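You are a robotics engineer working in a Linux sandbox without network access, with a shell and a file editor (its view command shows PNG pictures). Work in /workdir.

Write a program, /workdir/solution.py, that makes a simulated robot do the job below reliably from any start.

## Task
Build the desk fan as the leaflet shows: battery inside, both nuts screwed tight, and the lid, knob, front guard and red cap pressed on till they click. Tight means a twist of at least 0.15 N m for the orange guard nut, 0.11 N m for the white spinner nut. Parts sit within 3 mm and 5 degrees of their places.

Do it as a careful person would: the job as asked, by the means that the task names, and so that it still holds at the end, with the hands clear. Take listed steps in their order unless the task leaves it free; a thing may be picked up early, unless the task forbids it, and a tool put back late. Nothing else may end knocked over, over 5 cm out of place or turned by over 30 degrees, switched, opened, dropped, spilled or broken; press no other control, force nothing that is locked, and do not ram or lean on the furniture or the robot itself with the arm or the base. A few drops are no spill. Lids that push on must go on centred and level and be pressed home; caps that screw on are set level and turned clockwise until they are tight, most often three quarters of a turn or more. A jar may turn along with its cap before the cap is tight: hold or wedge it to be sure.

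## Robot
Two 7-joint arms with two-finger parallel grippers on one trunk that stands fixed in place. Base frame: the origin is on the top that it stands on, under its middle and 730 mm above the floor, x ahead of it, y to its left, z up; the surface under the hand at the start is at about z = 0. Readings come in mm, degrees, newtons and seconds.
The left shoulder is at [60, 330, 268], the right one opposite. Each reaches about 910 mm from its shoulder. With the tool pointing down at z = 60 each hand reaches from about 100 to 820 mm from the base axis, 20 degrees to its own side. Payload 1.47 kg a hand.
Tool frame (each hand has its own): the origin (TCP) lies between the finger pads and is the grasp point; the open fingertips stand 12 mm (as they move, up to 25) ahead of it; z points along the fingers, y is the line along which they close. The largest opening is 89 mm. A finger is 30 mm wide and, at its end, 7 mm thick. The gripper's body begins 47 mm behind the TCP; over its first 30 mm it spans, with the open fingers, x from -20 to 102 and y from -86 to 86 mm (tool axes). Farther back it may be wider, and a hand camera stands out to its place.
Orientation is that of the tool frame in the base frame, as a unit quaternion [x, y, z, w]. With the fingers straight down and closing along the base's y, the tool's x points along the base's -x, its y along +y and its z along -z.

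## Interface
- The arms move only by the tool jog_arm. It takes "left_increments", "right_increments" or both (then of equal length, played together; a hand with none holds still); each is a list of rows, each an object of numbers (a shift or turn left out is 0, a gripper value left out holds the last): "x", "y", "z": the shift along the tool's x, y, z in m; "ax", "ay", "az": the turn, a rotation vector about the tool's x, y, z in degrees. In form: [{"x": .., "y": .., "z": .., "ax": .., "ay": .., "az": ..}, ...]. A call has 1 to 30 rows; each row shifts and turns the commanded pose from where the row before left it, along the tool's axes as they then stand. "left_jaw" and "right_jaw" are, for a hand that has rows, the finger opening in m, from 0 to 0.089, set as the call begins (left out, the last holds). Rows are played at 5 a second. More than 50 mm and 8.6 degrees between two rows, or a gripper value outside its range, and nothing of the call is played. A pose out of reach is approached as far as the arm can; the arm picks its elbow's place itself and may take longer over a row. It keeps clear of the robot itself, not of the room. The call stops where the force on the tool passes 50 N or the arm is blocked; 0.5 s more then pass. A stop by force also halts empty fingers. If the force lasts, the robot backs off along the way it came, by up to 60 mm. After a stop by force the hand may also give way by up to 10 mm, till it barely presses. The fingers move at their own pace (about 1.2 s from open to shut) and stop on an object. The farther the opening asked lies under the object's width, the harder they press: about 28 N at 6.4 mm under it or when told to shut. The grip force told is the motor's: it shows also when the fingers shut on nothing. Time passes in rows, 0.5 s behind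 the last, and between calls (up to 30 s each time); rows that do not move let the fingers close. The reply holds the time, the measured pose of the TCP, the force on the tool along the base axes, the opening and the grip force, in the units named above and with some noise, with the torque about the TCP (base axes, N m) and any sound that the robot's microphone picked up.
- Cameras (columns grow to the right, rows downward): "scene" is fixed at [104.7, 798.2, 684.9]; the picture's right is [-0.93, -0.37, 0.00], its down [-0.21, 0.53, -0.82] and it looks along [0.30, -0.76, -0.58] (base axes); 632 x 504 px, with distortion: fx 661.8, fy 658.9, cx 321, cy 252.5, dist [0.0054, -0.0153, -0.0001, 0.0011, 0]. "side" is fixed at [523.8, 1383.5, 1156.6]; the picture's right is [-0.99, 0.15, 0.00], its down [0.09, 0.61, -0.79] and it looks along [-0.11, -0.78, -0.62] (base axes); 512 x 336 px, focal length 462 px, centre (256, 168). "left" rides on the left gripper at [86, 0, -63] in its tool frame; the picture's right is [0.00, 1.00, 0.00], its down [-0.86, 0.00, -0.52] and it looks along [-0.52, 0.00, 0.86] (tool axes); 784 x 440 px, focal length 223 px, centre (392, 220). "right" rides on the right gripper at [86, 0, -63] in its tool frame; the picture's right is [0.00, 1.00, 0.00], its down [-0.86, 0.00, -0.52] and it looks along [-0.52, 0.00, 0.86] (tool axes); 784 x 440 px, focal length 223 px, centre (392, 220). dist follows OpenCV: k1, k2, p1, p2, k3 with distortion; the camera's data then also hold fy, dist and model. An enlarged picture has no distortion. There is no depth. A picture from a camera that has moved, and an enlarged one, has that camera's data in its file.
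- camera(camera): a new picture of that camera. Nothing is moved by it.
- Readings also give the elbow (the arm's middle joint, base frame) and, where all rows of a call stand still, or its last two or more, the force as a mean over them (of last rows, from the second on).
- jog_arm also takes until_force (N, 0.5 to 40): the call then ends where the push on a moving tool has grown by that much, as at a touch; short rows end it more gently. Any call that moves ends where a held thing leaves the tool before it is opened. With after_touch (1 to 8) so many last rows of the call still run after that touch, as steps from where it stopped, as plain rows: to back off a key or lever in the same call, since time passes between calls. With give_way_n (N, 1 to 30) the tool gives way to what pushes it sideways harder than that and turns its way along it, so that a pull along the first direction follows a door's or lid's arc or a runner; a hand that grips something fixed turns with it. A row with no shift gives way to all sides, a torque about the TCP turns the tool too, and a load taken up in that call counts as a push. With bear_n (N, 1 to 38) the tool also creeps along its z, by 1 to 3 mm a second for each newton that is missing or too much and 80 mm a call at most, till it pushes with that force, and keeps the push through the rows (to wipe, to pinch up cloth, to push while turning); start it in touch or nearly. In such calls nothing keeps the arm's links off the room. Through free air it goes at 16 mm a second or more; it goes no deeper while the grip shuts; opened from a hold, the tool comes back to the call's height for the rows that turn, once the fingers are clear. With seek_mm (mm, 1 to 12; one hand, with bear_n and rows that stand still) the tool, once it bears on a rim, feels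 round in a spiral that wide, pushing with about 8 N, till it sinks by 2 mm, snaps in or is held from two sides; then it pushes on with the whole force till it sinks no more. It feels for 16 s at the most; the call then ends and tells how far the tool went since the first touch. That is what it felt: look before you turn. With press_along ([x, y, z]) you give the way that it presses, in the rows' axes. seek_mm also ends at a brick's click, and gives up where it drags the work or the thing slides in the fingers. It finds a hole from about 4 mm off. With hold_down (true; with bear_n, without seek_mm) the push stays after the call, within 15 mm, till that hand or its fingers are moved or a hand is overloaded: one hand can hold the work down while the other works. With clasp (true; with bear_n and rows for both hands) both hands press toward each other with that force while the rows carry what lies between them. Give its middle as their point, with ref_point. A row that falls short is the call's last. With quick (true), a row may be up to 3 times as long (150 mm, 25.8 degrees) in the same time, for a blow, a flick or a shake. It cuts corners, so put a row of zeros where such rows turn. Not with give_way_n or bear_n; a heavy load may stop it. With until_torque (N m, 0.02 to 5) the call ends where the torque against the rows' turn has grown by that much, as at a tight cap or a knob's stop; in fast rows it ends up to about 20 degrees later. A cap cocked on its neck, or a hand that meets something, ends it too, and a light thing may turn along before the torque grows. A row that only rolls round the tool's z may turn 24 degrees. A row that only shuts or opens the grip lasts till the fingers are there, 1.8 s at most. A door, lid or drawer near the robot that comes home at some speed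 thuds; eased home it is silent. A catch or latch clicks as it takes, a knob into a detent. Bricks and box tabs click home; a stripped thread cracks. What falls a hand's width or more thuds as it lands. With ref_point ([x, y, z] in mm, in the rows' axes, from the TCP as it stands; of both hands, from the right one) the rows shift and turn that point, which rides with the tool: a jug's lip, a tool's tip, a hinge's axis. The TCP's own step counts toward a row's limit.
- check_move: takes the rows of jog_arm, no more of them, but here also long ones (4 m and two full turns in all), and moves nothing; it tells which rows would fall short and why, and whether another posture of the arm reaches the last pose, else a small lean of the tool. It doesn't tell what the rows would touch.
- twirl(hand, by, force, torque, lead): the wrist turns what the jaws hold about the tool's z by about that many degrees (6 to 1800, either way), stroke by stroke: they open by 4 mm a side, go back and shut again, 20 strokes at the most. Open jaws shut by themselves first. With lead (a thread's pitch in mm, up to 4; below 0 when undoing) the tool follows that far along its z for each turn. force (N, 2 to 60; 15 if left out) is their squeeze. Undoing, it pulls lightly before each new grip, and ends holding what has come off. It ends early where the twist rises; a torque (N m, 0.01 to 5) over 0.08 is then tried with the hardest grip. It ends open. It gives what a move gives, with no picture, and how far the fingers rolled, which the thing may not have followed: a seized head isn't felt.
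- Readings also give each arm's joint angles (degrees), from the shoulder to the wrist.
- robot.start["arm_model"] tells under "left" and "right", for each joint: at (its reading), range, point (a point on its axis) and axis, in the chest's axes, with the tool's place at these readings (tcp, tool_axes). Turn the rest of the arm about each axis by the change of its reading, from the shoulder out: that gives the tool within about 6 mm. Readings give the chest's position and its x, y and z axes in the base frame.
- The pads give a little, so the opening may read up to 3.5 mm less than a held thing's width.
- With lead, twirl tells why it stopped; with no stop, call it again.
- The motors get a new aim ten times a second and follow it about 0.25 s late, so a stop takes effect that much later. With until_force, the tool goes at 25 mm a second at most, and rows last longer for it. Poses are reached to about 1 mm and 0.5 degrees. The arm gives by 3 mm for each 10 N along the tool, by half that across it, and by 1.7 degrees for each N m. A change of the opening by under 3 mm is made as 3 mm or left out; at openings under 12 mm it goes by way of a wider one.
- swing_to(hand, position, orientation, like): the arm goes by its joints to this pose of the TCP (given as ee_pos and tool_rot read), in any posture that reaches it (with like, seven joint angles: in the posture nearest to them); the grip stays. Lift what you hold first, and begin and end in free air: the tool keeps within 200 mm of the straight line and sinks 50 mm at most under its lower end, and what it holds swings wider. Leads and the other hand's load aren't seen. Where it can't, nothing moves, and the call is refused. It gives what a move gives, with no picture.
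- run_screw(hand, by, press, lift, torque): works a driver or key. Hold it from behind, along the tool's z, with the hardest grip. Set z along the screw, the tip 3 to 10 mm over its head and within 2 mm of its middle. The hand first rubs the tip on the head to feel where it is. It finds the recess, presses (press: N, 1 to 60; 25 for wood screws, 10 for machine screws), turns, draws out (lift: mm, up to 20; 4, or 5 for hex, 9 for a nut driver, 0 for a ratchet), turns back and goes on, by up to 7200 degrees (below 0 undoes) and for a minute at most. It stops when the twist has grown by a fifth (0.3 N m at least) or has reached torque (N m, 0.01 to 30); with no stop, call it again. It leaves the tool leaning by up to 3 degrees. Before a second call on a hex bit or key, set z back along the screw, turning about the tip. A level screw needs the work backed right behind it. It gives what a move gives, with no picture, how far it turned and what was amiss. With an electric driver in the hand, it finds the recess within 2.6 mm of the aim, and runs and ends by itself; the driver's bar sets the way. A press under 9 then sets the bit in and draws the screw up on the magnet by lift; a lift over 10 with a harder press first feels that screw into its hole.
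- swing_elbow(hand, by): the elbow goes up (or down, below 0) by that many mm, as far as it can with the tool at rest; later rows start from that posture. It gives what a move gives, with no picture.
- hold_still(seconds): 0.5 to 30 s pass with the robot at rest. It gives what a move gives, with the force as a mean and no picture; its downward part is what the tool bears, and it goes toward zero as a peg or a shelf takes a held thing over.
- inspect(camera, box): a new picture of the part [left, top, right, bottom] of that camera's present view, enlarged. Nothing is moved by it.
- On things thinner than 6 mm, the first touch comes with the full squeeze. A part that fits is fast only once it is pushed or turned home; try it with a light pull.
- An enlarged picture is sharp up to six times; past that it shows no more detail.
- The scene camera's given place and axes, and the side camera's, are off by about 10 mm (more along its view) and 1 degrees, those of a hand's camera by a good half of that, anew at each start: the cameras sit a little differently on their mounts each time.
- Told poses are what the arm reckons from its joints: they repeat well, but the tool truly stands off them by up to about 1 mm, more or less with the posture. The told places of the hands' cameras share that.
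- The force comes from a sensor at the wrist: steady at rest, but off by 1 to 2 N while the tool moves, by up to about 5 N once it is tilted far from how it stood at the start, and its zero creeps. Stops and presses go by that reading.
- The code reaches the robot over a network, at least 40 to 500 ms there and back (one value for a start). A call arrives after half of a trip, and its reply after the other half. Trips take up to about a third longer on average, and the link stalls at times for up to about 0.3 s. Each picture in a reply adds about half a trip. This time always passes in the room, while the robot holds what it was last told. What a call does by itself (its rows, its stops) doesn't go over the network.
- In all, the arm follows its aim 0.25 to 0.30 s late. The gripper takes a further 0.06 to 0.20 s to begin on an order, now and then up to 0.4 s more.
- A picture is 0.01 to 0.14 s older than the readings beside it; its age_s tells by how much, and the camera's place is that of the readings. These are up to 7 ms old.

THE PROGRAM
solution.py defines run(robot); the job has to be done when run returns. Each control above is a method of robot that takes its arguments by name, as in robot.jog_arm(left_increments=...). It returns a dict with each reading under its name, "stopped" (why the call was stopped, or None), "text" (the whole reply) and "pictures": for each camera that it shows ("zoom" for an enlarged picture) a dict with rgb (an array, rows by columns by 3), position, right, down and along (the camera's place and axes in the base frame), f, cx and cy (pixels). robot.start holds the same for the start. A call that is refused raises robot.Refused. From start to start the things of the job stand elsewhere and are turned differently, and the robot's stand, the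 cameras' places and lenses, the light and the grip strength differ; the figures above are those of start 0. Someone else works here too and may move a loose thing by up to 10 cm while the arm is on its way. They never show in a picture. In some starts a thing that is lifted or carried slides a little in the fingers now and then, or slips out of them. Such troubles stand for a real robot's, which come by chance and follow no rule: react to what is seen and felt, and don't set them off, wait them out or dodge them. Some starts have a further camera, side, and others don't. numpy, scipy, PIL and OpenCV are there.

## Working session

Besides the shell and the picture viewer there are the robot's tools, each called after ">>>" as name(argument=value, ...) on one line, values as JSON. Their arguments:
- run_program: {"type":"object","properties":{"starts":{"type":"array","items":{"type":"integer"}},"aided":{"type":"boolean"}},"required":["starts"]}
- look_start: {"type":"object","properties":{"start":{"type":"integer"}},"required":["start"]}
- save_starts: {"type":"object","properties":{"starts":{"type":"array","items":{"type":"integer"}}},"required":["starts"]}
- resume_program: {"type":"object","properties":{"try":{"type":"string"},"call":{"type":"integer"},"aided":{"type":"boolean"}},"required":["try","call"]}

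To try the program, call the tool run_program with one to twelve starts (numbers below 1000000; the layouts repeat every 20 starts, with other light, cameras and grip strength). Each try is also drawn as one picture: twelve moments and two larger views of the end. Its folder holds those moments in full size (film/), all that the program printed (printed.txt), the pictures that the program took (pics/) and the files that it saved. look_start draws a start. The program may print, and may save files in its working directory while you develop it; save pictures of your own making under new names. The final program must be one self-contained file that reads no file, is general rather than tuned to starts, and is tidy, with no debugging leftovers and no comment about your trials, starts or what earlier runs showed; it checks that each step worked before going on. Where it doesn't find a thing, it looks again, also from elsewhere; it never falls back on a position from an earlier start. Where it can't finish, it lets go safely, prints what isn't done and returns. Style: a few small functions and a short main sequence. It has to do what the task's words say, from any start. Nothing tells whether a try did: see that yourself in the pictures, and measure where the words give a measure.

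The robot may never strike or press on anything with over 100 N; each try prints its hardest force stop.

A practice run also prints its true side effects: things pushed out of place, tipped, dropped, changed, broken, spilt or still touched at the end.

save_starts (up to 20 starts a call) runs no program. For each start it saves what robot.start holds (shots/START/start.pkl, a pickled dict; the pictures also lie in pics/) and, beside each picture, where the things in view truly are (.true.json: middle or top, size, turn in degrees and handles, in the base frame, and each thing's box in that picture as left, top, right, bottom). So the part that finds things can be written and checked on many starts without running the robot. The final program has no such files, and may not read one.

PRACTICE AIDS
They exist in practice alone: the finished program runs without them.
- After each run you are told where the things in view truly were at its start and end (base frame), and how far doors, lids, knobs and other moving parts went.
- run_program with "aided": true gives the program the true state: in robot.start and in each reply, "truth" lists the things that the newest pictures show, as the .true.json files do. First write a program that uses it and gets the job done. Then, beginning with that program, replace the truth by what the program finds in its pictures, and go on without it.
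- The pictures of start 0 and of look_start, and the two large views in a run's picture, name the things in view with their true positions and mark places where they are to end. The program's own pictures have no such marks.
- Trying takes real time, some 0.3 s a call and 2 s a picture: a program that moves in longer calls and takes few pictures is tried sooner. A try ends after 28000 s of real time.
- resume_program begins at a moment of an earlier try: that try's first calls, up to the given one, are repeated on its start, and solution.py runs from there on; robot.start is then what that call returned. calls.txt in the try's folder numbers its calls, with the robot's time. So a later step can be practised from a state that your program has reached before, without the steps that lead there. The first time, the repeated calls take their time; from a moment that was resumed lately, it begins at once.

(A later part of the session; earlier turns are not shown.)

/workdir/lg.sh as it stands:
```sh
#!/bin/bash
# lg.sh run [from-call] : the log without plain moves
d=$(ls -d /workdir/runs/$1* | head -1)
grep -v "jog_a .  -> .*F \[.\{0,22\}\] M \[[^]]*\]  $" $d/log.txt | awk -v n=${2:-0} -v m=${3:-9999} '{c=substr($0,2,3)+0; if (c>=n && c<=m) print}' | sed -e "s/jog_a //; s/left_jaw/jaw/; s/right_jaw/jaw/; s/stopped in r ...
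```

>>> run_program(starts=[20,22,24,25,27,31], aided=true)

```text
start 20: the program ran to its end; ended at 1089 s after 465 calls; force stops 0; side effects: none; picture: runs/023_start20/film.png
truly, at the start (base frame, mm): desk fan base middle [334.0, -50.0, 85.0], turned -90.0 degrees; green battery pack middle [439.0, 85.0, 14.0], turned 0.0 degrees; white rear guard middle [418.0, 232.0, 24.0], turned -90.0 degrees; blue fan blade middle [290.0, 111.0, 15.0], turned -120.0 degrees; grey battery lid middle [274.0, -202.0, 14.0], turned -90.0 degrees; yellow speed knob middle [264.0, -290.0, 13.0], turned -90.0 degrees; orange guard nut middle [374.0, -185.0, 11.0], turned -90.0 degrees; white spinner nut middle [449.0, -185.0, 15.0], turned -90.0 degrees; blue rimmed front guard middle [416.0, -332.0, 33.0], turned -90.0 degrees; red centre cap middle [264.0, -360.0, 13.0], turned -90.0 degrees; black parts tray middle [364.0, -50.0, 4.0], turned -90.0 degrees; fan leaflet middle [632.0, 278.0, 133.0], turned -89.0 degrees
truly, at the end (base frame, mm): desk fan base middle [335.0, -49.0, 85.0], turned -90.0 degrees; green battery pack middle [273.0, -29.0, 23.0], turned -90.0 degrees; white rear guard middle [403.0, -49.0, 129.0], turned -118.0 degrees; blue fan blade middle [393.0, -44.0, 143.0], turned 151.0 degrees; grey battery lid middle [273.0, -28.0, 43.0], turned -90.0 degrees; yellow speed knob middle [273.0, -102.0, 47.0], turned 149.0 degrees; orange guard nut middle [402.0, -49.0, 119.0], turned -15.0 degrees; white spinner nut middle [402.0, -49.0, 164.0], turned -30.0 degrees; blue rimmed front guard middle [403.0, -49.0, 171.0], turned -45.0 degrees; red centre cap middle [403.0, -49.0, 201.0], turned -30.0 degrees; fan leaflet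 middle [632.0, 278.0, 133.0], turned -89.0 degrees

start 22: the program ran to its end; ended at 1041 s after 428 calls; force stops 0; side effects: none; picture: runs/023_start22/film.png
truly, at the start (base frame, mm): desk fan base middle [332.0, -52.0, 85.0], turned -90.0 degrees; green battery pack middle [437.0, 84.0, 14.0], turned 0.0 degrees; white rear guard middle [416.0, 231.0, 24.0], turned -90.0 degrees; blue fan blade middle [288.0, 109.0, 15.0], turned -120.0 degrees; grey battery lid middle [273.0, -204.0, 14.0], turned -90.0 degrees; yellow speed knob middle [263.0, -292.0, 13.0], turned -90.0 degrees; orange guard nut middle [373.0, -186.0, 11.0], turned -90.0 degrees; white spinner nut middle [448.0, -186.0, 15.0], turned -90.0 degrees; blue rimmed front guard middle [415.0, -333.0, 33.0], turned -90.0 degrees; red centre cap middle [263.0, -362.0, 13.0], turned -90.0 degrees; black parts tray middle [362.0, -51.0, 4.0], turned -90.0 degrees; fan leaflet middle [635.0, 275.0, 133.0], turned -89.0 degrees
truly, at the end (base frame, mm): desk fan base middle [333.0, -50.0, 85.0], turned -90.0 degrees; green battery pack middle [272.0, -28.0, 23.0], turned -90.0 degrees; white rear guard middle [402.0, -49.0, 129.0], turned -118.0 degrees; blue fan blade middle [390.0, -53.0, 143.0], turned -162.0 degrees; grey battery lid middle [272.0, -28.0, 43.0], turned -90.0 degrees; yellow speed knob middle [272.0, -102.0, 47.0], turned -88.0 degrees; orange guard nut middle [401.0, -50.0, 119.0], turned -16.0 degrees; white spinner nut middle [401.0, -50.0, 164.0], turned 17.0 degrees; blue rimmed front guard middle [402.0, -49.0, 171.0], turned -44.0 degrees; red centre cap middle [402.0, -49.0, 201.0], turned -30.0 degrees; fan leaflet middle [635.0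, 275.0, 133.0], turned -89.0 degrees

start 24: the program ran to its end; ended at 1211 s after 528 calls; force stops 0; side effects: none; picture: runs/023_start24/film.png
truly, at the start (base frame, mm): desk fan base middle [282.0, -2.0, 85.0], turned -90.0 degrees; green battery pack middle [438.0, 94.0, 14.0], turned 84.0 degrees; white rear guard middle [367.0, 280.0, 24.0], turned -90.0 degrees; blue fan blade middle [239.0, 158.0, 15.0], turned -120.0 degrees; grey battery lid middle [223.0, -154.0, 14.0], turned -90.0 degrees; yellow speed knob middle [213.0, -242.0, 13.0], turned -90.0 degrees; orange guard nut middle [323.0, -137.0, 11.0], turned -90.0 degrees; white spinner nut middle [398.0, -137.0, 15.0], turned -90.0 degrees; blue rimmed front guard middle [365.0, -284.0, 33.0], turned -90.0 degrees; red centre cap middle [213.0, -312.0, 13.0], turned -90.0 degrees; black parts tray middle [313.0, -2.0, 4.0], turned -90.0 degrees; fan leaflet middle [576.0, 365.0, 133.0], turned -90.0 degrees
truly, at the end (base frame, mm): desk fan base middle [284.0, -1.0, 85.0], turned -90.0 degrees; green battery pack middle [223.0, 20.0, 23.0], turned -90.0 degrees; white rear guard middle [352.0, -1.0, 129.0], turned -118.0 degrees; blue fan blade middle [343.0, 5.0, 143.0], turned 146.0 degrees; grey battery lid middle [222.0, 21.0, 43.0], turned -90.0 degrees; yellow speed knob middle [222.0, -53.0, 47.0], turned -45.0 degrees; orange guard nut middle [351.0, -1.0, 119.0], turned 39.0 degrees; white spinner nut middle [351.0, -1.0, 164.0], turned 17.0 degrees; blue rimmed front guard middle [352.0, -1.0, 171.0], turned -63.0 degrees; red centre cap middle [352.0, -1.0, 201.0], turned -44.0 degrees; fan leaflet middle [576.0, 365.0, 133.0], turned -90.0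 degrees

start 25: the program ran to its end; ended at 1158 s after 506 calls; force stops 0; side effects: none; picture: runs/023_start25/film.png
truly, at the start (base frame, mm): desk fan base middle [285.0, -70.0, 85.0], turned -91.0 degrees; green battery pack middle [392.0, 64.0, 14.0], turned -1.0 degrees; white rear guard middle [373.0, 212.0, 24.0], turned -91.0 degrees; blue fan blade middle [243.0, 92.0, 15.0], turned -121.0 degrees; grey battery lid middle [224.0, -221.0, 14.0], turned -91.0 degrees; yellow speed knob middle [213.0, -309.0, 13.0], turned -91.0 degrees; orange guard nut middle [324.0, -205.0, 11.0], turned -91.0 degrees; white spinner nut middle [399.0, -206.0, 15.0], turned -91.0 degrees; blue rimmed front guard middle [365.0, -352.0, 33.0], turned -91.0 degrees; red centre cap middle [213.0, -379.0, 13.0], turned -91.0 degrees; black parts tray middle [316.0, -70.0, 4.0], turned -91.0 degrees; fan leaflet middle [581.0, 260.0, 133.0], turned -90.0 degrees
truly, at the end (base frame, mm): desk fan base middle [286.0, -70.0, 85.0], turned -91.0 degrees; green battery pack middle [226.0, -46.0, 23.0], turned -91.0 degrees; white rear guard middle [354.0, -71.0, 129.0], turned -121.0 degrees; blue fan blade middle [344.0, -66.0, 143.0], turned 155.0 degrees; grey battery lid middle [225.0, -47.0, 43.0], turned -91.0 degrees; yellow speed knob middle [224.0, -121.0, 47.0], turned -49.0 degrees; orange guard nut middle [354.0, -72.0, 119.0], turned 35.0 degrees; white spinner nut middle [354.0, -72.0, 164.0], turned -28.0 degrees; blue rimmed front guard middle [354.0, -71.0, 171.0], turned -46.0 degrees; red centre cap middle [354.0, -71.0, 201.0], turned -32.0 degrees; fan leaflet middle [581.0, 260.0, 133.0], turned -90.0 degrees

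start 27: the program ran to its end; ended at 1066 s after 437 calls; force stops 0; side effects: none; picture: runs/023_start27/film.png
truly, at the start (base frame, mm): desk fan base middle [284.0, 0.0, 85.0], turned -90.0 degrees; green battery pack middle [389.0, 135.0, 14.0], turned 0.0 degrees; white rear guard middle [368.0, 282.0, 24.0], turned -90.0 degrees; blue fan blade middle [240.0, 161.0, 15.0], turned -120.0 degrees; grey battery lid middle [224.0, -152.0, 14.0], turned -90.0 degrees; yellow speed knob middle [214.0, -240.0, 13.0], turned -90.0 degrees; orange guard nut middle [324.0, -135.0, 11.0], turned -90.0 degrees; white spinner nut middle [399.0, -135.0, 15.0], turned -90.0 degrees; blue rimmed front guard middle [366.0, -282.0, 33.0], turned -90.0 degrees; red centre cap middle [214.0, -310.0, 13.0], turned -90.0 degrees; black parts tray middle [314.0, 0.0, 4.0], turned -90.0 degrees; fan leaflet middle [581.0, 305.0, 133.0], turned -91.0 degrees
truly, at the end (base frame, mm): desk fan base middle [284.0, 1.0, 85.0], turned -90.0 degrees; green battery pack middle [223.0, 22.0, 23.0], turned -90.0 degrees; white rear guard middle [351.0, 0.0, 129.0], turned -119.0 degrees; blue fan blade middle [343.0, 7.0, 143.0], turned 149.0 degrees; grey battery lid middle [223.0, 23.0, 43.0], turned -90.0 degrees; yellow speed knob middle [223.0, -51.0, 47.0], turned -46.0 degrees; orange guard nut middle [352.0, 0.0, 119.0], turned 31.0 degrees; white spinner nut middle [352.0, 0.0, 164.0], turned 14.0 degrees; blue rimmed front guard middle [351.0, 0.0, 171.0], turned -60.0 degrees; red centre cap middle [351.0, 0.0, 201.0], turned -59.0 degrees; fan leaflet middle [581.0, 305.0, 133.0], turned -91.0 degrees

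start 31: the program ran to its end; ended at 1046 s after 405 calls; force stops 0; side effects: none; picture: runs/023_start31/film.png
truly, at the start (base frame, mm): desk fan base middle [334.0, -100.0, 85.0], turned -90.0 degrees; green battery pack middle [439.0, 35.0, 14.0], turned 0.0 degrees; white rear guard middle [418.0, 182.0, 24.0], turned -90.0 degrees; blue fan blade middle [290.0, 61.0, 15.0], turned -120.0 degrees; grey battery lid middle [274.0, -252.0, 14.0], turned -90.0 degrees; yellow speed knob middle [264.0, -340.0, 13.0], turned -90.0 degrees; orange guard nut middle [374.0, -235.0, 11.0], turned -90.0 degrees; white spinner nut middle [449.0, -235.0, 15.0], turned -90.0 degrees; blue rimmed front guard middle [416.0, -382.0, 33.0], turned -90.0 degrees; red centre cap middle [264.0, -410.0, 13.0], turned -90.0 degrees; black parts tray middle [364.0, -100.0, 4.0], turned -90.0 degrees; fan leaflet middle [631.0, 210.0, 133.0], turned -90.0 degrees
truly, at the end (base frame, mm): desk fan base middle [337.0, -101.0, 85.0], turned -91.0 degrees; green battery pack middle [275.0, -78.0, 23.0], turned -91.0 degrees; white rear guard middle [403.0, -103.0, 129.0], turned -122.0 degrees; blue fan blade middle [396.0, -95.0, 143.0], turned 140.0 degrees; grey battery lid middle [275.0, -78.0, 43.0], turned -91.0 degrees; yellow speed knob middle [274.0, -152.0, 47.0], turned 166.0 degrees; orange guard nut middle [404.0, -102.0, 119.0], turned 2.0 degrees; white spinner nut middle [404.0, -102.0, 164.0], turned 9.0 degrees; blue rimmed front guard middle [403.0, -103.0, 171.0], turned -44.0 degrees; red centre cap middle [403.0, -103.0, 201.0], turned -30.0 degrees; fan leaflet middle [631.0, 210.0, 133.0], turned -90.0 degrees; black parts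 tray middle [365.0, -99.0, 4.0], turned -90.0 degrees
```

```bash
cd /workdir && for s in 20 22 24 25 27 31; do echo "== $s"; cat runs/023_start$s/printed.txt | head -5; grep -E "SETBACK|REFUSED|resight|confirm|END|snap|torque asked|thud|crack" runs/023_start$s/log.txt | sed -e 's/jog_a.*heard/heard/; s/twirl.*\] M/twirl/' | cut -c1-200; done
```

```text
== 20
[141   236s] heard: snap']
[183   308s] heard: snap']
[257   595s] twirl [-0.11, 0.0, -0.01] the twist at the wrist rose to the torque asked for ['fingers rolled: 232.0', 'strokes: 4', 'stopped: the twist at the wrist rose to the torque asked for']
[351   903s] twirl [-0.13, 0.01, 0.02] the twist at the wrist rose to the torque asked for ['fingers rolled: 239.0', 'strokes: 4', 'stopped: the twist at the wrist rose to the torque asked for']
[372   934s] SETBACK the rear guard is not where it was expected
[422  1017s] heard: snap']
[462  1081s] heard: snap']
[465  1089s] END real 1525
== 22
[138   234s] heard: snap']
[183   309s] heard: snap']
[250   589s] twirl [0.15, -0.03, 0.01] the twist at the wrist rose to the torque asked for ['fingers rolled: 231.0', 'strokes: 4', 'stopped: the twist at the wrist rose to the torque asked for']
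[336   889s] twirl [0.16, -0.08, 0.01] the twist at the wrist rose to the torque asked for ['fingers rolled: 189.0', 'strokes: 4', 'stopped: the twist at the wrist rose to the torque asked for']
[382   963s] heard: snap']
[425  1033s] heard: snap']
[428  1041s] END real 1468
== 24
[ 56   102s] confirm [366.42 279.33   6.54] yaw 0.0 tilt [0.05 0.04] 0.6555555555555556
[ 94   159s] SETBACK the battery has moved
[106   183s] SETBACK the battery has moved
[120   205s] SETBACK the battery has moved
[182   315s] heard: snap']
[223   383s] heard: snap']
[322   708s] twirl [-0.03, 0.01, -0.01] the twist at the wrist rose to the torque asked for ['fingers rolled: 257.0', 'strokes: 4', 'stopped: the twist at the wrist rose to the torque asked for']
[392   986s] twirl [-0.03, 0.03, -0.01] the twist at the wrist rose to the torque asked for ['fingers rolled: 179.0', 'strokes: 4', 'stopped: the twist at the wrist rose to the torque asked for']
[413  1016s] SETBACK the rear guard is not where it was expected
[435  1053s] SETBACK the rear guard is not where it was expected
[486  1139s] heard: snap']
[525  1202s] heard: snap']
[528  1210s] END real 1679
== 25
[144   249s] heard: snap']
[188   322s] heard: snap']
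[313   679s] twirl [-0.04, 0.07, 0.0] the twist at the wrist rose to the torque asked for ['fingers rolled: 133.0', 'strokes: 3', 'stopped: the twist at the wrist rose to the torque asked for']
[381   951s] twirl [-0.02, 0.02, 0.0] the twist at the wrist rose to the torque asked for ['fingers rolled: 189.0', 'strokes: 4', 'stopped: the twist at the wrist rose to the torque asked for']
[402   983s] SETBACK the rear guard is not where it was expected
[452  1068s] heard: snap']
[503  1150s] heard: snap']
[506  1158s] END real 1726
== 27
[114   201s] SETBACK the fingers met something beside the lid
[158   273s] heard: snap']
[202   346s] heard: snap']
[282   647s] twirl [0.06, 0.04, -0.02] the twist at the wrist rose to the torque asked for ['fingers rolled: 207.0', 'strokes: 4', 'stopped: the twist at the wrist rose to the torque asked for']
[349   920s] twirl [0.14, -0.06, -0.01] the twist at the wrist rose to the torque asked for ['fingers rolled: 198.0', 'strokes: 4', 'stopped: the twist at the wrist rose to the torque asked for']
[387   981s] heard: snap']
[434  1058s] heard: snap']
[437  1066s] END real 1544
== 31
[ 55   104s] confirm [417.21 181.55   5.26] yaw 0.0 tilt [0.09 0.06] 0.9930555555555556
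[131   241s] heard: snap']
[168   310s] heard: snap']
[238   601s] twirl [-0.06, 0.05, 0.01] the twist at the wrist rose to the torque asked for ['fingers rolled: 183.0', 'strokes: 4', 'stopped: the twist at the wrist rose to the torque asked for']
[315   888s] twirl [-0.1, -0.01, 0.0] the twist at the wrist rose to the torque asked for ['fingers rolled: 133.0', 'strokes: 3', 'stopped: the twist at the wrist rose to the torque asked for']
[337   922s] resight [ 402.54 -102.76  109.4 ] yaw 0.0 tilt [0. 0.] 0.5964912280701754
[361   966s] heard: snap']
[402  1038s] heard: snap']
[405  1046s] END real 1439
```

View /workdir/runs/023_start24/film.png

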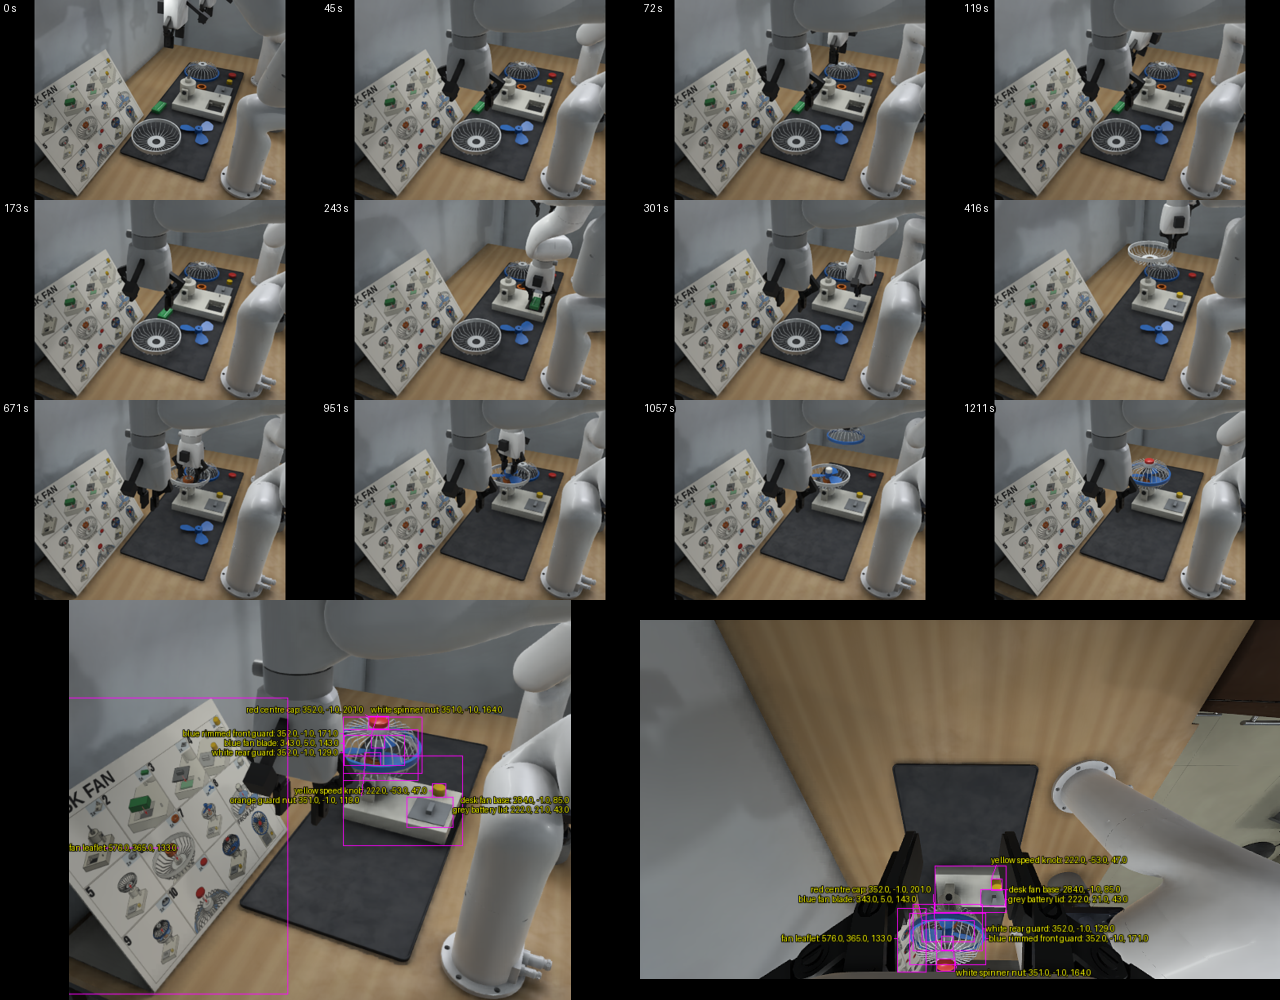

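```bash
cd /workdir && ./lg.sh 023_start24 76 135 300; echo; ./lg.sh 023_start27 105 125 300
```

```text
[ 76 126s] r {until_force: 6} -> [427.8, 95.1, 50.5] y174.3 t15.2 j [27, 114, 75] el [165, -182, 504] w 84.0 0.1 F [0.2, 0.3, -0.2] M [-0.03, 0.02, -0.02] 
[ 77 127s] r {until_force: 6} -> [427.8, 95.1, 50.5] y174.3 t15.2 j [27, 114, 75] el [165, -182, 504] w 84.0 0.1 F [0.2, 0.4, -0.2] M [-0.04, 0.03, -0.02] 
[ 78 129s] r {until_force: 6} -> [428.4, 95.1, 50.9] y174.3 t14.7 j [28, 114, 74] el [166, -182, 504] w 84.0 0.1 F [0.2, 0.3, 0.1] M [-0.04, 0.06, -0.02] 
[ 79 132s] r {until_force: 4.5} -> [433.3, 94.6, 32.6] y173.8 t15.1 j [30, 114, 76] el [172, -173, 495] w 84.0 0.0 F [0.3, 0.3, 0.0] M [-0.03, 0.06, -0.01] 
[ 80 132s] fit battery [437.9 93.98 4. ] yaw 84.2 tilt [0. 0.] q *0.97 1.00 1.00 moved [0.1 0.02 0. ] T [438.0, 94.0, 14.0] 84.0 0
[ 81 135s] r {jaw: 0.061} -> [433.6, 93.7, 32.7] y173.8 t15.1 j [30, 114, 76] el [172, -174, 496] w 69.9 23.4 F [0.0, -0.6, 1.2] M [0.06, 0.08, 0.01] 
[ 82 138s] r {until_force: 4.5} -> [426.4, 95.3, 61.2] y173.8 t15.1 j [26, 114, 75] el [161, -186, 508] w 69.9 23.3 F [0.3, 0.4, -1.1] M [-0.03, 0.05, -0.02] 
[ 83 138s] fit battery [430.32 95.34 32.53] yaw 84.1 tilt [ 0.05 -0. ] q 0.68 *1.00 1.00 1.00 moved [ 0.18 0.58 -0.44] T [430.0, 95.0, 42.0] 84.0 0
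[ 87 146s] r {until_force: 4.5} -> [393.8, 123.5, 49.2] y174.2 t15.1 j [28, 113, 82] el [160, -174, 501] w 69.9 23.5 F [0.1, 0.5, 0.7] M [-0.12, 0.06, -0.03] row 6: TOUCH 
[ 88 148s] r {jaw: 0.078} -> [393.8, 123.5, 49.1] y174.2 t15.1 j [28, 113, 82] el [160, -174, 501] w 78.3 0.0 F [0.1, 0.4, 0.3] M [-0.04, 0.04, -0.02] 
[ 90 151s] r {jaw: 0.084} -> [381.8, 124.6, 92.5] y174.2 t15.1 j [22, 113, 81] el [145, -194, 519] w 84.4 0.0 F [0.2, 0.2, -0.4] M [-0.03, 0.03, -0.01] 
[ 90 151s] grasp [397.72 123.55 56.7 ] yaw -95.6 tilt [-0.11 0.04] room 24.57154800470739
[ 92 157s] r {jaw: 0.051} -> [397.6, 123.3, 270.6] y-95.9 t0.3 j [18, 88, -29] el [151, -225, 531] w 51.3 0.1 F [-0.2, 0.2, 0.0] M [-0.01, -0.04, 0.0] 
[ 93 159s] r {jaw: 0.051} -> [398.1, 123.4, 101.7] y-95.5 t0.3 j [26, 103, -29] el [175, -195, 507] w 51.3 0.0 F [-0.1, 0.1, 0.4] M [0.01, 0.0, -0.01] 
[ 94 159s] fit battery [395.03 109.99 -11.32] yaw 84.1 tilt [ 2.42 -0.52] q 0.45 0.72 0.76 0.63 0.76 *1.00 moved [ -2.67 -13.49 -31.85] T [398.0, 123.0, 14.0] 84.0 0
[ 94 159s] SETBACK the battery has moved
[ 94 159s] CHECKPOINT 94
[ 95 162s] r {jaw: 0.0513} -> [398.1, 123.4, 101.9] y-95.5 t0.3 j [26, 103, -29] el [175, -195, 507] w 51.3 0.0 F [0.0, 0.0, 0.3] M [0.0, 0.02, 0.0] 
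[ 97 165s] r {jaw: 0.051} -> [398.1, 123.6, 146.9] y-95.5 t0.3 j [23, 101, -29] el [166, -207, 518] w 51.3 0.1 F [0.1, 0.1, 0.1] M [0.0, 0.03, -0.01] 
[ 98 165s] fit battery [395.15 111.87 -13.65] yaw 83.9 tilt [ 2.42 -0.52] q 0.57 *0.97 1.00 moved [ 0.13 1.88 -2.33] T [398.0, 123.0, 14.0] 84.0 0
[ 98 165s] seat [174.33 91.86 -27.15] 2.43977395017206
[100 173s] grasp [394.83 110.35 22.49] yaw -96.1 tilt [ 2.42 -0.52] room 21.657761744994474
[101 175s] l {jaw: 0.051} -> [392.0, 99.7, 270.2] y-96.2 t2.4 j [-13, 124, 119] el [41, 332, 565] w 50.9 0.0 F [0.1, 0.2, -0.1] M [-0.03, 0.01, -0.01] 
[102 178s] l {jaw: 0.051} -> [394.3, 108.8, 67.4] y-96.0 t2.5 j [4, 142, 122] el [123, 291, 556] w 50.9 0.1 F [0.2, 0.1, 0.1] M [-0.02, 0.03, 0.01] 
[103 178s] fit battery [397.03 112.93 -7.09] yaw 84.1 tilt [ 2.42 -0.52] q 0.76 *0.84 0.94 moved [1.88 1.06 6.56] T [398.0, 123.0, 14.0] 84.0 0
[104 180s] l {until_force: 6} -> [396.7, 110.8, 44.3] y-96.0 t2.5 j [8, 142, 123] el [140, 283, 551] w 50.9 0.0 F [0.0, 0.1, -0.2] M [-0.01, 0.0, 0.01] 
[105 183s] l {until_force: 4.5} -> [396.5, 111.4, 29.1] y-95.5 t2.6 j [10, 143, 125] el [150, 278, 547] w 50.9 0.1 F [0.3, 0.0, -0.2] M [0.01, 0.03, 0.0] 
[106 183s] fit battery [394.94 110.17 -4.88] yaw 84.1 tilt [-0.15 4.43] q 0.59 0.68 *0.94 moved [-2.1 -2.76 2.21] T [398.0, 123.0, 14.0] 84.0 0
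[106 183s] SETBACK the battery has moved
[106 183s] CHECKPOINT 106
[107 186s] l {jaw: 0.0509} -> [396.5, 111.4, 29.1] y-95.5 t2.6 j [10, 143, 125] el [151, 278, 547] w 50.9 0.1 F [0.1, 0.0, -0.1] M [-0.01, 0.0, 0.0] 
[109 189s] l {jaw: 0.051} -> [396.3, 109.3, 74.1] y-95.5 t2.6 j [3, 142, 122] el [118, 293, 558] w 50.9 0.1 F [0.2, -0.1, -0.2] M [0.01, 0.02, 0.0] 
[110 189s] fit battery [396.14 115.81 -4.99] yaw 84.0 tilt [-0.15 4.43] q *0.87 0.76 0.96 moved [ 1.2 5.63 -0.11] T [398.0, 123.0, 14.0] 84.0 0
[110 189s] seat [175.32 95.79 -18.49] 4.413227081403451
[110 189s] grasp [398.93 115.9 31.08] yaw -96.0 tilt [-0.15 4.43] room 17.27534390682653
[112 192s] l {jaw: 0.051} -> [417.5, 116.4, 269.4] y-96.1 t4.6 j [-8, 118, 113] el [67, 325, 566] w 50.9 0.1 F [0.0, 0.0, -0.1] M [0.0, -0.01, 0.0] 
[113 195s] l {jaw: 0.051} -> [402.1, 116.6, 76.1] y-96.1 t4.6 j [5, 138, 112] el [127, 291, 556] w 50.9 0.0 F [0.0, 0.1, 0.0] M [-0.01, -0.01, 0.0] 
[114 195s] fit battery [395.68 114.6 -6.43] yaw 84.0 tilt [-4.32 0.7 ] q 0.79 0.72 *0.97 moved [-0.46 -1.2 -1.44] T [398.0, 123.0, 14.0] 84.0 0
[115 198s] l {until_force: 6} -> [396.6, 118.7, 44.4] y-96.2 t4.0 j [6, 145, 108] el [133, 288, 554] w 50.9 0.0 F [0.0, 0.1, -0.1] M [-0.01, -0.01, 0.0] 
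[116 199s] l {until_force: 6} -> [396.4, 117.5, 44.4] y-95.7 t4.5 j [6, 146, 108] el [133, 289, 554] w 50.9 0.0 F [0.2, 0.1, 0.0] M [-0.02, 0.02, -0.01] 
[117 201s] l {until_force: 6} -> [396.2, 118.9, 44.5] y-96.2 t4.7 j [6, 145, 107] el [133, 289, 554] w 50.9 0.1 F [0.0, 0.1, 0.0] M [-0.02, -0.01, 0.0] 
[118 203s] l {until_force: 6} -> [396.0, 118.5, 44.6] y-95.8 t4.2 j [6, 145, 109] el [133, 289, 554] w 50.9 0.1 F [-0.1, -0.1, -0.2] M [0.0, -0.02, 0.0] 
[119 205s] l {until_force: 4.5} -> [396.2, 117.7, 29.8] y-95.8 t4.2 j [9, 146, 109] el [144, 282, 550] w 50.9 0.1 F [0.1, -0.1, 0.0] M [0.0, 0.01, 0.0] 
[120 205s] fit battery [398.27 121.59 3.06] yaw 84.5 tilt [-4.32 0.7 ] q 0.72 0.70 0.78 0.72 *0.98 1.00 moved [2.6 6.98 9.49] T [398.0, 123.0, 14.0] 84.0 0
[120 205s] SETBACK the battery has moved
[120 205s] CHECKPOINT 120
[121 208s] l {jaw: 0.0509} -> [396.3, 117.7, 29.8] y-95.8 t4.2 j [9, 146, 109] el [144, 282, 550] w 50.9 0.1 F [0.1, -0.1, 0.1] M [0.01, 0.01, 0.0] 
[123 211s] l {jaw: 0.051} -> [397.1, 121.0, 74.3] y-96.2 t4.5 j [1, 145, 108] el [111, 300, 560] w 50.9 0.1 F [0.0, -0.1, -0.4] M [0.01, 0.0, 0.0] 
[124 211s] fit battery [398.55 123.39 4.04] yaw 84.1 tilt [-0.45 0.18] q 0.69 0.80 *1.00 moved [0.27 1.8 0.98] T [398.0, 123.0, 14.0] 84.0 0
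[124 211s] seat [177.72 103.38 -9.46] 0.25170853583475555
[124 211s] grasp [398.66 123.68 40.21] yaw -95.9 tilt [-0.45 0.18] room 23.463154172825792
[126 215s] l {jaw: 0.051} -> [400.3, 125.2, 269.8] y-95.7 t0.7 j [-16, 126, 113] el [31, 337, 564] w 50.9 0.0 F [-0.1, 0.0, 0.0] M [-0.01, -0.01, 0.0] 
[127 217s] l {jaw: 0.051} -> [398.4, 124.7, 85.4] y-95.7 t0.5 j [0, 143, 115] el [105, 303, 561] w 50.9 0.1 F [-0.1, -0.2, -0.1] M [0.02, -0.02, 0.01] 
[128 217s] fit battery [398.7 123.26 4.04] yaw 84.1 tilt [-0.45 0.18] q *1.00 1.00 1.00 moved [ 0.15 -0.12 0. ] T [398.0, 123.0, 14.0] 84.0 0
[129 220s] l {until_force: 6} -> [398.7, 123.9, 55.8] y-96.2 t0.3 j [5, 144, 116] el [128, 293, 555] w 50.9 0.0 F [0.1, 0.0, -0.1] M [0.0, 0.01, 0.01] 
[130 223s] l {until_force: 4.5} -> [399.2, 123.4, 39.7] y-95.7 t0.5 j [8, 144, 116] el [140, 288, 552] w 50.9 0.0 F [0.1, -0.1, 0.0] M [0.0, 0.01, 0.01] 
[131 223s] fit battery [398.81 123.11 4.04] yaw 84.1 tilt [-0.45 0.18] q *1.00 1.00 1.00 moved [ 0.11 -0.15 0. ] T [398.0, 123.0, 14.0] 84.0 0
[132 226s] l {jaw: 0.028} -> [399.3, 123.4, 39.7] y-95.7 t0.5 j [8, 144, 116] el [140, 288, 552] w 36.9 23.4 F [0.2, -0.2, 0.2] M [-0.01, -0.01, 0.0] 
[133 228s] l {until_force: 4.5} -> [398.6, 123.9, 69.7] y-95.7 t0.5 j [2, 144, 115] el [117, 298, 558] w 36.9 23.3 F [-0.1, -0.1, -1.1] M [0.01, -0.01, 0.0] 
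[134 228s] fit battery [398.5 123.4 34.04] yaw 84.4 tilt [-0.45 0.18] q *1.00 1.00 1.00 1.00 moved [-0.4 0.04 0. ] T [398.0, 124.0, 43.0] 84.0 0

[106 183s] grasp [ 223.58 -152.07 39.42] yaw -90.2 tilt [0. 0.] room 54.13928856609006
[107 189s] r {jaw: 0.026} -> [223.2, -151.7, 270.0] y-90.0 t0.3 j [-49, 149, -35] el [-28, -496, 499] w 25.7 0.1 F [0.3, -0.8, 0.0] M [0.1, 0.05, 0.0] 
[108 191s] r {jaw: 0.026} -> [223.1, -152.1, 85.1] y-90.2 t0.2 j [-34, 172, -35] el [7, -439, 540] w 25.7 0.1 F [-0.3, -0.9, 0.1] M [0.12, -0.04, 0.0] 
[109 191s] fit lid [ 224.12 -151.99 4. ] yaw 89.8 tilt [0. 0.] q *0.97 0.96 0.97 moved [0.54 0.08 0. ] T [224.0, -152.0, 14.0] -90.0 0
[110 194s] r {until_force: 6} -> [223.7, -151.8, 56.0] y-90.2 t0.2 j [-26, 174, -35] el [27, -407, 554] w 25.7 0.0 F [-0.1, -0.8, -0.2] M [0.1, -0.01, 0.0] 
[111 196s] r {until_force: 6} -> [224.8, -151.5, 56.2] y-90.2 t0.2 j [-26, 174, -35] el [28, -406, 554] w 25.7 0.1 F [0.2, -0.5, 0.1] M [0.07, 0.04, 0.0] 
[112 197s] r {until_force: 6} -> [223.9, -152.4, 55.6] y-90.2 t0.3 j [-26, 174, -34] el [28, -405, 554] w 25.7 0.0 F [0.4, -0.7, 0.2] M [0.1, 0.06, 0.0] 
[113 199s] r {until_force: 6} -> [224.0, -152.0, 55.6] y-90.2 t0.2 j [-26, 174, -35] el [28, -406, 554] w 25.7 0.0 F [0.5, -0.7, 0.0] M [0.1, 0.07, 0.0] 
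[114 201s] r {until_force: 4.5} -> [224.2, -151.9, 48.2] y-90.2 t0.2 j [-24, 174, -35] el [34, -397, 557] w 25.7 0.3 F [0.3, -1.1, 0.9] M [0.11, 0.03, -0.01] row 5: TOUCH 
[114 201s] SETBACK the fingers met something beside the lid
[114 201s] CHECKPOINT 114
[115 203s] r {jaw: 0.0257} -> [224.2, -151.8, 48.3] y-90.2 t0.2 j [-24, 174, -35] el [34, -397, 557] w 25.7 0.1 F [0.2, -1.5, 1.9] M [0.06, 0.01, -0.01] 
[117 206s] r {jaw: 0.026} -> [224.5, -151.4, 93.3] y-90.1 t0.2 j [-35, 172, -35] el [2, -444, 537] w 25.7 0.1 F [-0.1, -0.6, -0.5] M [0.07, -0.02, -0.01] 
[118 206s] fit lid [ 212.57 -136.01 27.24] yaw 89.9 tilt [0. 0.] q 0.01 0.02 0.01 0.17 *0.40 0.18 moved [-11.55 15.97 23.24] T [247.0, -172.0, 14.0] -89.0 0
[122 212s] fit lid [ 246.61 -171.76 4. ] yaw 91.1 tilt [0. 0.] q *0.96 0.96 0.96 moved [-0.79 0.48 0. ] T [247.0, -172.0, 14.0] -89.0 0
[122 212s] seat [ 24.79 -193.46 -29.5 ] 0.0
[122 212s] grasp [ 246.61 -171.76 39.42] yaw -88.9 tilt [0. 0.] room 36.84617742570507
[123 216s] r {jaw: 0.026} -> [247.7, -171.8, 269.8] y-88.7 t0.5 j [-49, 148, -41] el [-32, -494, 499] w 25.7 0.0 F [0.3, -0.5, -0.3] M [0.06, 0.06, 0.0] 
[124 218s] r {jaw: 0.026} -> [246.3, -173.0, 84.1] y-89.0 t0.1 j [-33, 172, -41] el [3, -435, 541] w 25.7 0.0 F [0.1, -0.6, -0.2] M [0.07, 0.03, 0.0] 
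[125 218s] fit lid [ 247.25 -171.17 4. ] yaw 91.1 tilt [0. 0.] q *0.96 0.98 0.98 moved [0.64 0.59 0. ] T [247.0, -172.0, 14.0] -89.0 0
```

```bash
cd /workdir && for s in 20 22 24 25 27 31; do echo "== $s"; awk '/===== front guard/,/===== red/' runs/023_start$s/log.txt | grep -E "fit rear|resight|seat" | cut -c1-200; done; ls runs/023_start24/c41*
```

```text
== 20
[353   905s] seat [  14.37 -281.63 -138.  ] 0.0
[371   934s]    fit rear guard [401.57 -49.66 109.4 ] yaw 0.1 tilt [0. 0.] q *0.44 moved [0.65 1.18 0.  ] T [402.0, -49.0, 129.0] -118.0 0
[379   948s] seat [  14.7  -280.65 -137.85] 0.411294538920499
[394   972s]    fit rear guard [401.73 -49.78 109.4 ] yaw 0.1 tilt [0. 0.] q *0.45 moved [0.81 1.06 0.  ] T [402.0, -49.0, 129.0] -118.0 0
[400   980s] seat [0.42 0.49 1.75] 1.0102123191026493
[404   986s] seat [0.3  0.09 1.75] 0.0
== 22
[338   891s] seat [  16.11 -282.75 -138.  ] 0.0
[356   921s]    fit rear guard [400.72 -49.47 109.4 ] yaw 0.2 tilt [0. 0.] q *0.53 moved [1.35 0.65 0.  ] T [401.0, -50.0, 129.0] -118.0 0
[361   927s] seat [ 0.45 -0.08  1.41] 1.0677963668046977
[365   933s] seat [ 0.58 -0.31  1.41] 0.0
== 24
[394   987s] seat [  13.69 -282.34 -138.  ] 0.0
[412  1016s]    fit rear guard [351.21  -1.35 109.4 ] yaw -0.0 tilt [0. 0.] q *0.44 moved [0.45 0.43 0.  ] T [351.0, -2.0, 129.0] -118.0 0
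[420  1031s] seat [  14.74 -282.43 -137.56] 0.26201758922702684
[434  1053s]    fit rear guard [351.02  -1.12 109.4 ] yaw -0.0 tilt [0. 0.] q *0.44 moved [0.26 0.66 0.  ] T [351.0, -2.0, 129.0] -118.0 0
[442  1068s] seat [  14.96 -282.87 -137.7 ] 0.37303491813433887
[460  1096s]    fit rear guard [351.33  -1.45 109.4 ] yaw -0.0 tilt [0. 0.] q *0.47 moved [0.56 0.33 0.  ] T [351.0, -2.0, 129.0] -118.0 0
[469  1109s] seat [-0.46  0.41  2.2 ] 0.3843020057620816
[473  1115s] seat [0.37 0.09 2.2 ] 0.0
== 25
[383   953s] seat [  11.82 -281.3  -138.  ] 0.0
[401   983s]    fit rear guard [353.34 -71.64 109.4 ] yaw -0.8 tilt [0. 0.] q *0.43 moved [0.64 0.02 0.  ] T [353.0, -72.0, 129.0] -121.0 0
[409   998s] seat [  12.   -281.59 -137.7 ] 0.0
[427  1027s]    fit rear guard [353.6  -71.67 109.4 ] yaw -0.8 tilt [0. 0.] q *0.48 moved [ 0.9  -0.01  0.  ] T [353.0, -72.0, 129.0] -121.0 0
[435  1038s] seat [0.09 0.18 1.79] 1.1322342198600708
[439  1045s] seat [ 0.43 -0.11  1.79] 0.0
== 27
[351   922s] seat [  13.99 -281.48 -138.  ] 0.0
[365   945s]    fit rear guard [351.18  -0.35 109.4 ] yaw -0.0 tilt [0. 0.] q *0.55 moved [-0.31  0.15  0.  ] T [351.0, -1.0, 129.0] -119.0 0
[371   953s] seat [0.19 0.33 1.69] 0.0
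[375   959s] seat [ 0.1  -0.25  1.69] 0.0
== 31
[317   890s] seat [  14.67 -282.24 -138.  ] 0.0
[335   922s]    fit rear guard [ 405.91 -105.38  109.4 ] yaw -0.1 tilt [0. 0.] q *0.32 moved [ 4.72 -5.79  0.  ] T [402.0, -103.0, 129.0] -122.0 0
[337   922s] resight [ 402.54 -102.76  109.4 ] yaw 0.0 tilt [0. 0.] 0.5964912280701754
[342   930s] seat [-0.2  -0.21  1.91] 0.9176068309920588
[346   937s] seat [ 0.26 -0.53  1.91] 0.0
runs/023_start24/c411_frontguard.jpg
runs/023_start24/c412_rearguard.jpg
```

```bash
cd /workdir && sed -n '/^\[ 8[3-8]/p' runs/023_start24/log.txt | cut -c1-250; cat mont.py; python3 - <<'E'
import cv2,numpy as np
d='runs/023_start24/'
ims=[cv2.imread(d+f) for f in ('c094_battery.jpg','c098_battery.jpg','c411_frontguard.jpg','c412_rearguard.jpg')]
ims=[cv2.resize(i,(784,440)) for i in ims]
cv2.imwrite('/tmp/m.png',np.vstack([np.hstack(ims[:2]),np.hstack(ims[2:])]))
E
```

```text
[ 83   138s]    fit battery [430.32  95.34  32.53] yaw 84.1 tilt [ 0.05 -0.  ] q 0.68 *1.00 1.00 1.00 moved [ 0.18  0.58 -0.44] T [430.0, 95.0, 42.0] 84.0 0
[ 84   140s] jog_a r  -> [371.3, 101.3, 263.6] y173.8 t15.1 j [6, 107, 72] el [102, -260, 554] w 69.9 24.0 F [0.3, 0.3, -1.0] M [-0.04, 0.06, -0.02]  
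[ 85   141s] jog_a r  -> [338.3, 128.2, 261.9] y174.3 t15.1 j [7, 105, 77] el [101, -250, 552] w 69.9 22.8 F [0.3, 0.3, -1.1] M [-0.01, 0.06, -0.03]  
[ 86   144s] jog_a r  -> [393.4, 124.0, 57.3] y174.2 t15.1 j [27, 113, 81] el [158, -178, 505] w 69.9 23.4 F [0.1, 0.2, -0.7] M [-0.02, 0.04, -0.01]  
[ 87   146s] jog_a r {'until_force': 4.5} -> [393.8, 123.5, 49.2] y174.2 t15.1 j [28, 113, 82] el [160, -174, 501] w 69.9 23.5 F [0.1, 0.5, 0.7] M [-0.12, 0.06, -0.03] stopped in row 6 (right hand): TOUCH 
[ 88   148s] jog_a r {'right_jaw': 0.078} -> [393.8, 123.5, 49.1] y174.2 t15.1 j [28, 113, 82] el [160, -174, 501] w 78.3 0.0 F [0.1, 0.4, 0.3] M [-0.04, 0.04, -0.02]  
import sys,cv2,numpy as np,glob,os
def mont(files,out,cols=2,w=784,alpha=1.0,flip=False):
    ims=[]
    for f in files:
        im=cv2.imread(f) if isinstance(f,str) else f
        if flip: im=im[::-1,::-1]
        h=int(w*440/784)
        s=min(w/im.shape[1],h/im.shape[0])
        im=cv2.resize(im,(int(im.shape[1]*s),int(im.shape[0]*s)),interpolation=cv2.INTER_AREA)
        c=np.zeros((h,w,3),np.uint8); c[:im.shape[0],:im.shape[1]]=cv2.convertScaleAbs(im,alpha=alpha)
        if isinstance(f,str): cv2.putText(c,os.path.basename(f)[:-4],(5,18),0,0.6,(0,255,255),2)
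        ims.append(c)
    while len(ims)%cols: ims.append(np.zeros_like(ims[0]))
    cv2.imwrite(out,np.vstack([np.hstack(ims[i:i+cols]) for i in range(0,len(ims),cols)]))
def zooms(run): return sorted(glob.glob(f'runs/{run}*/pics/*_zoom.png'))
```

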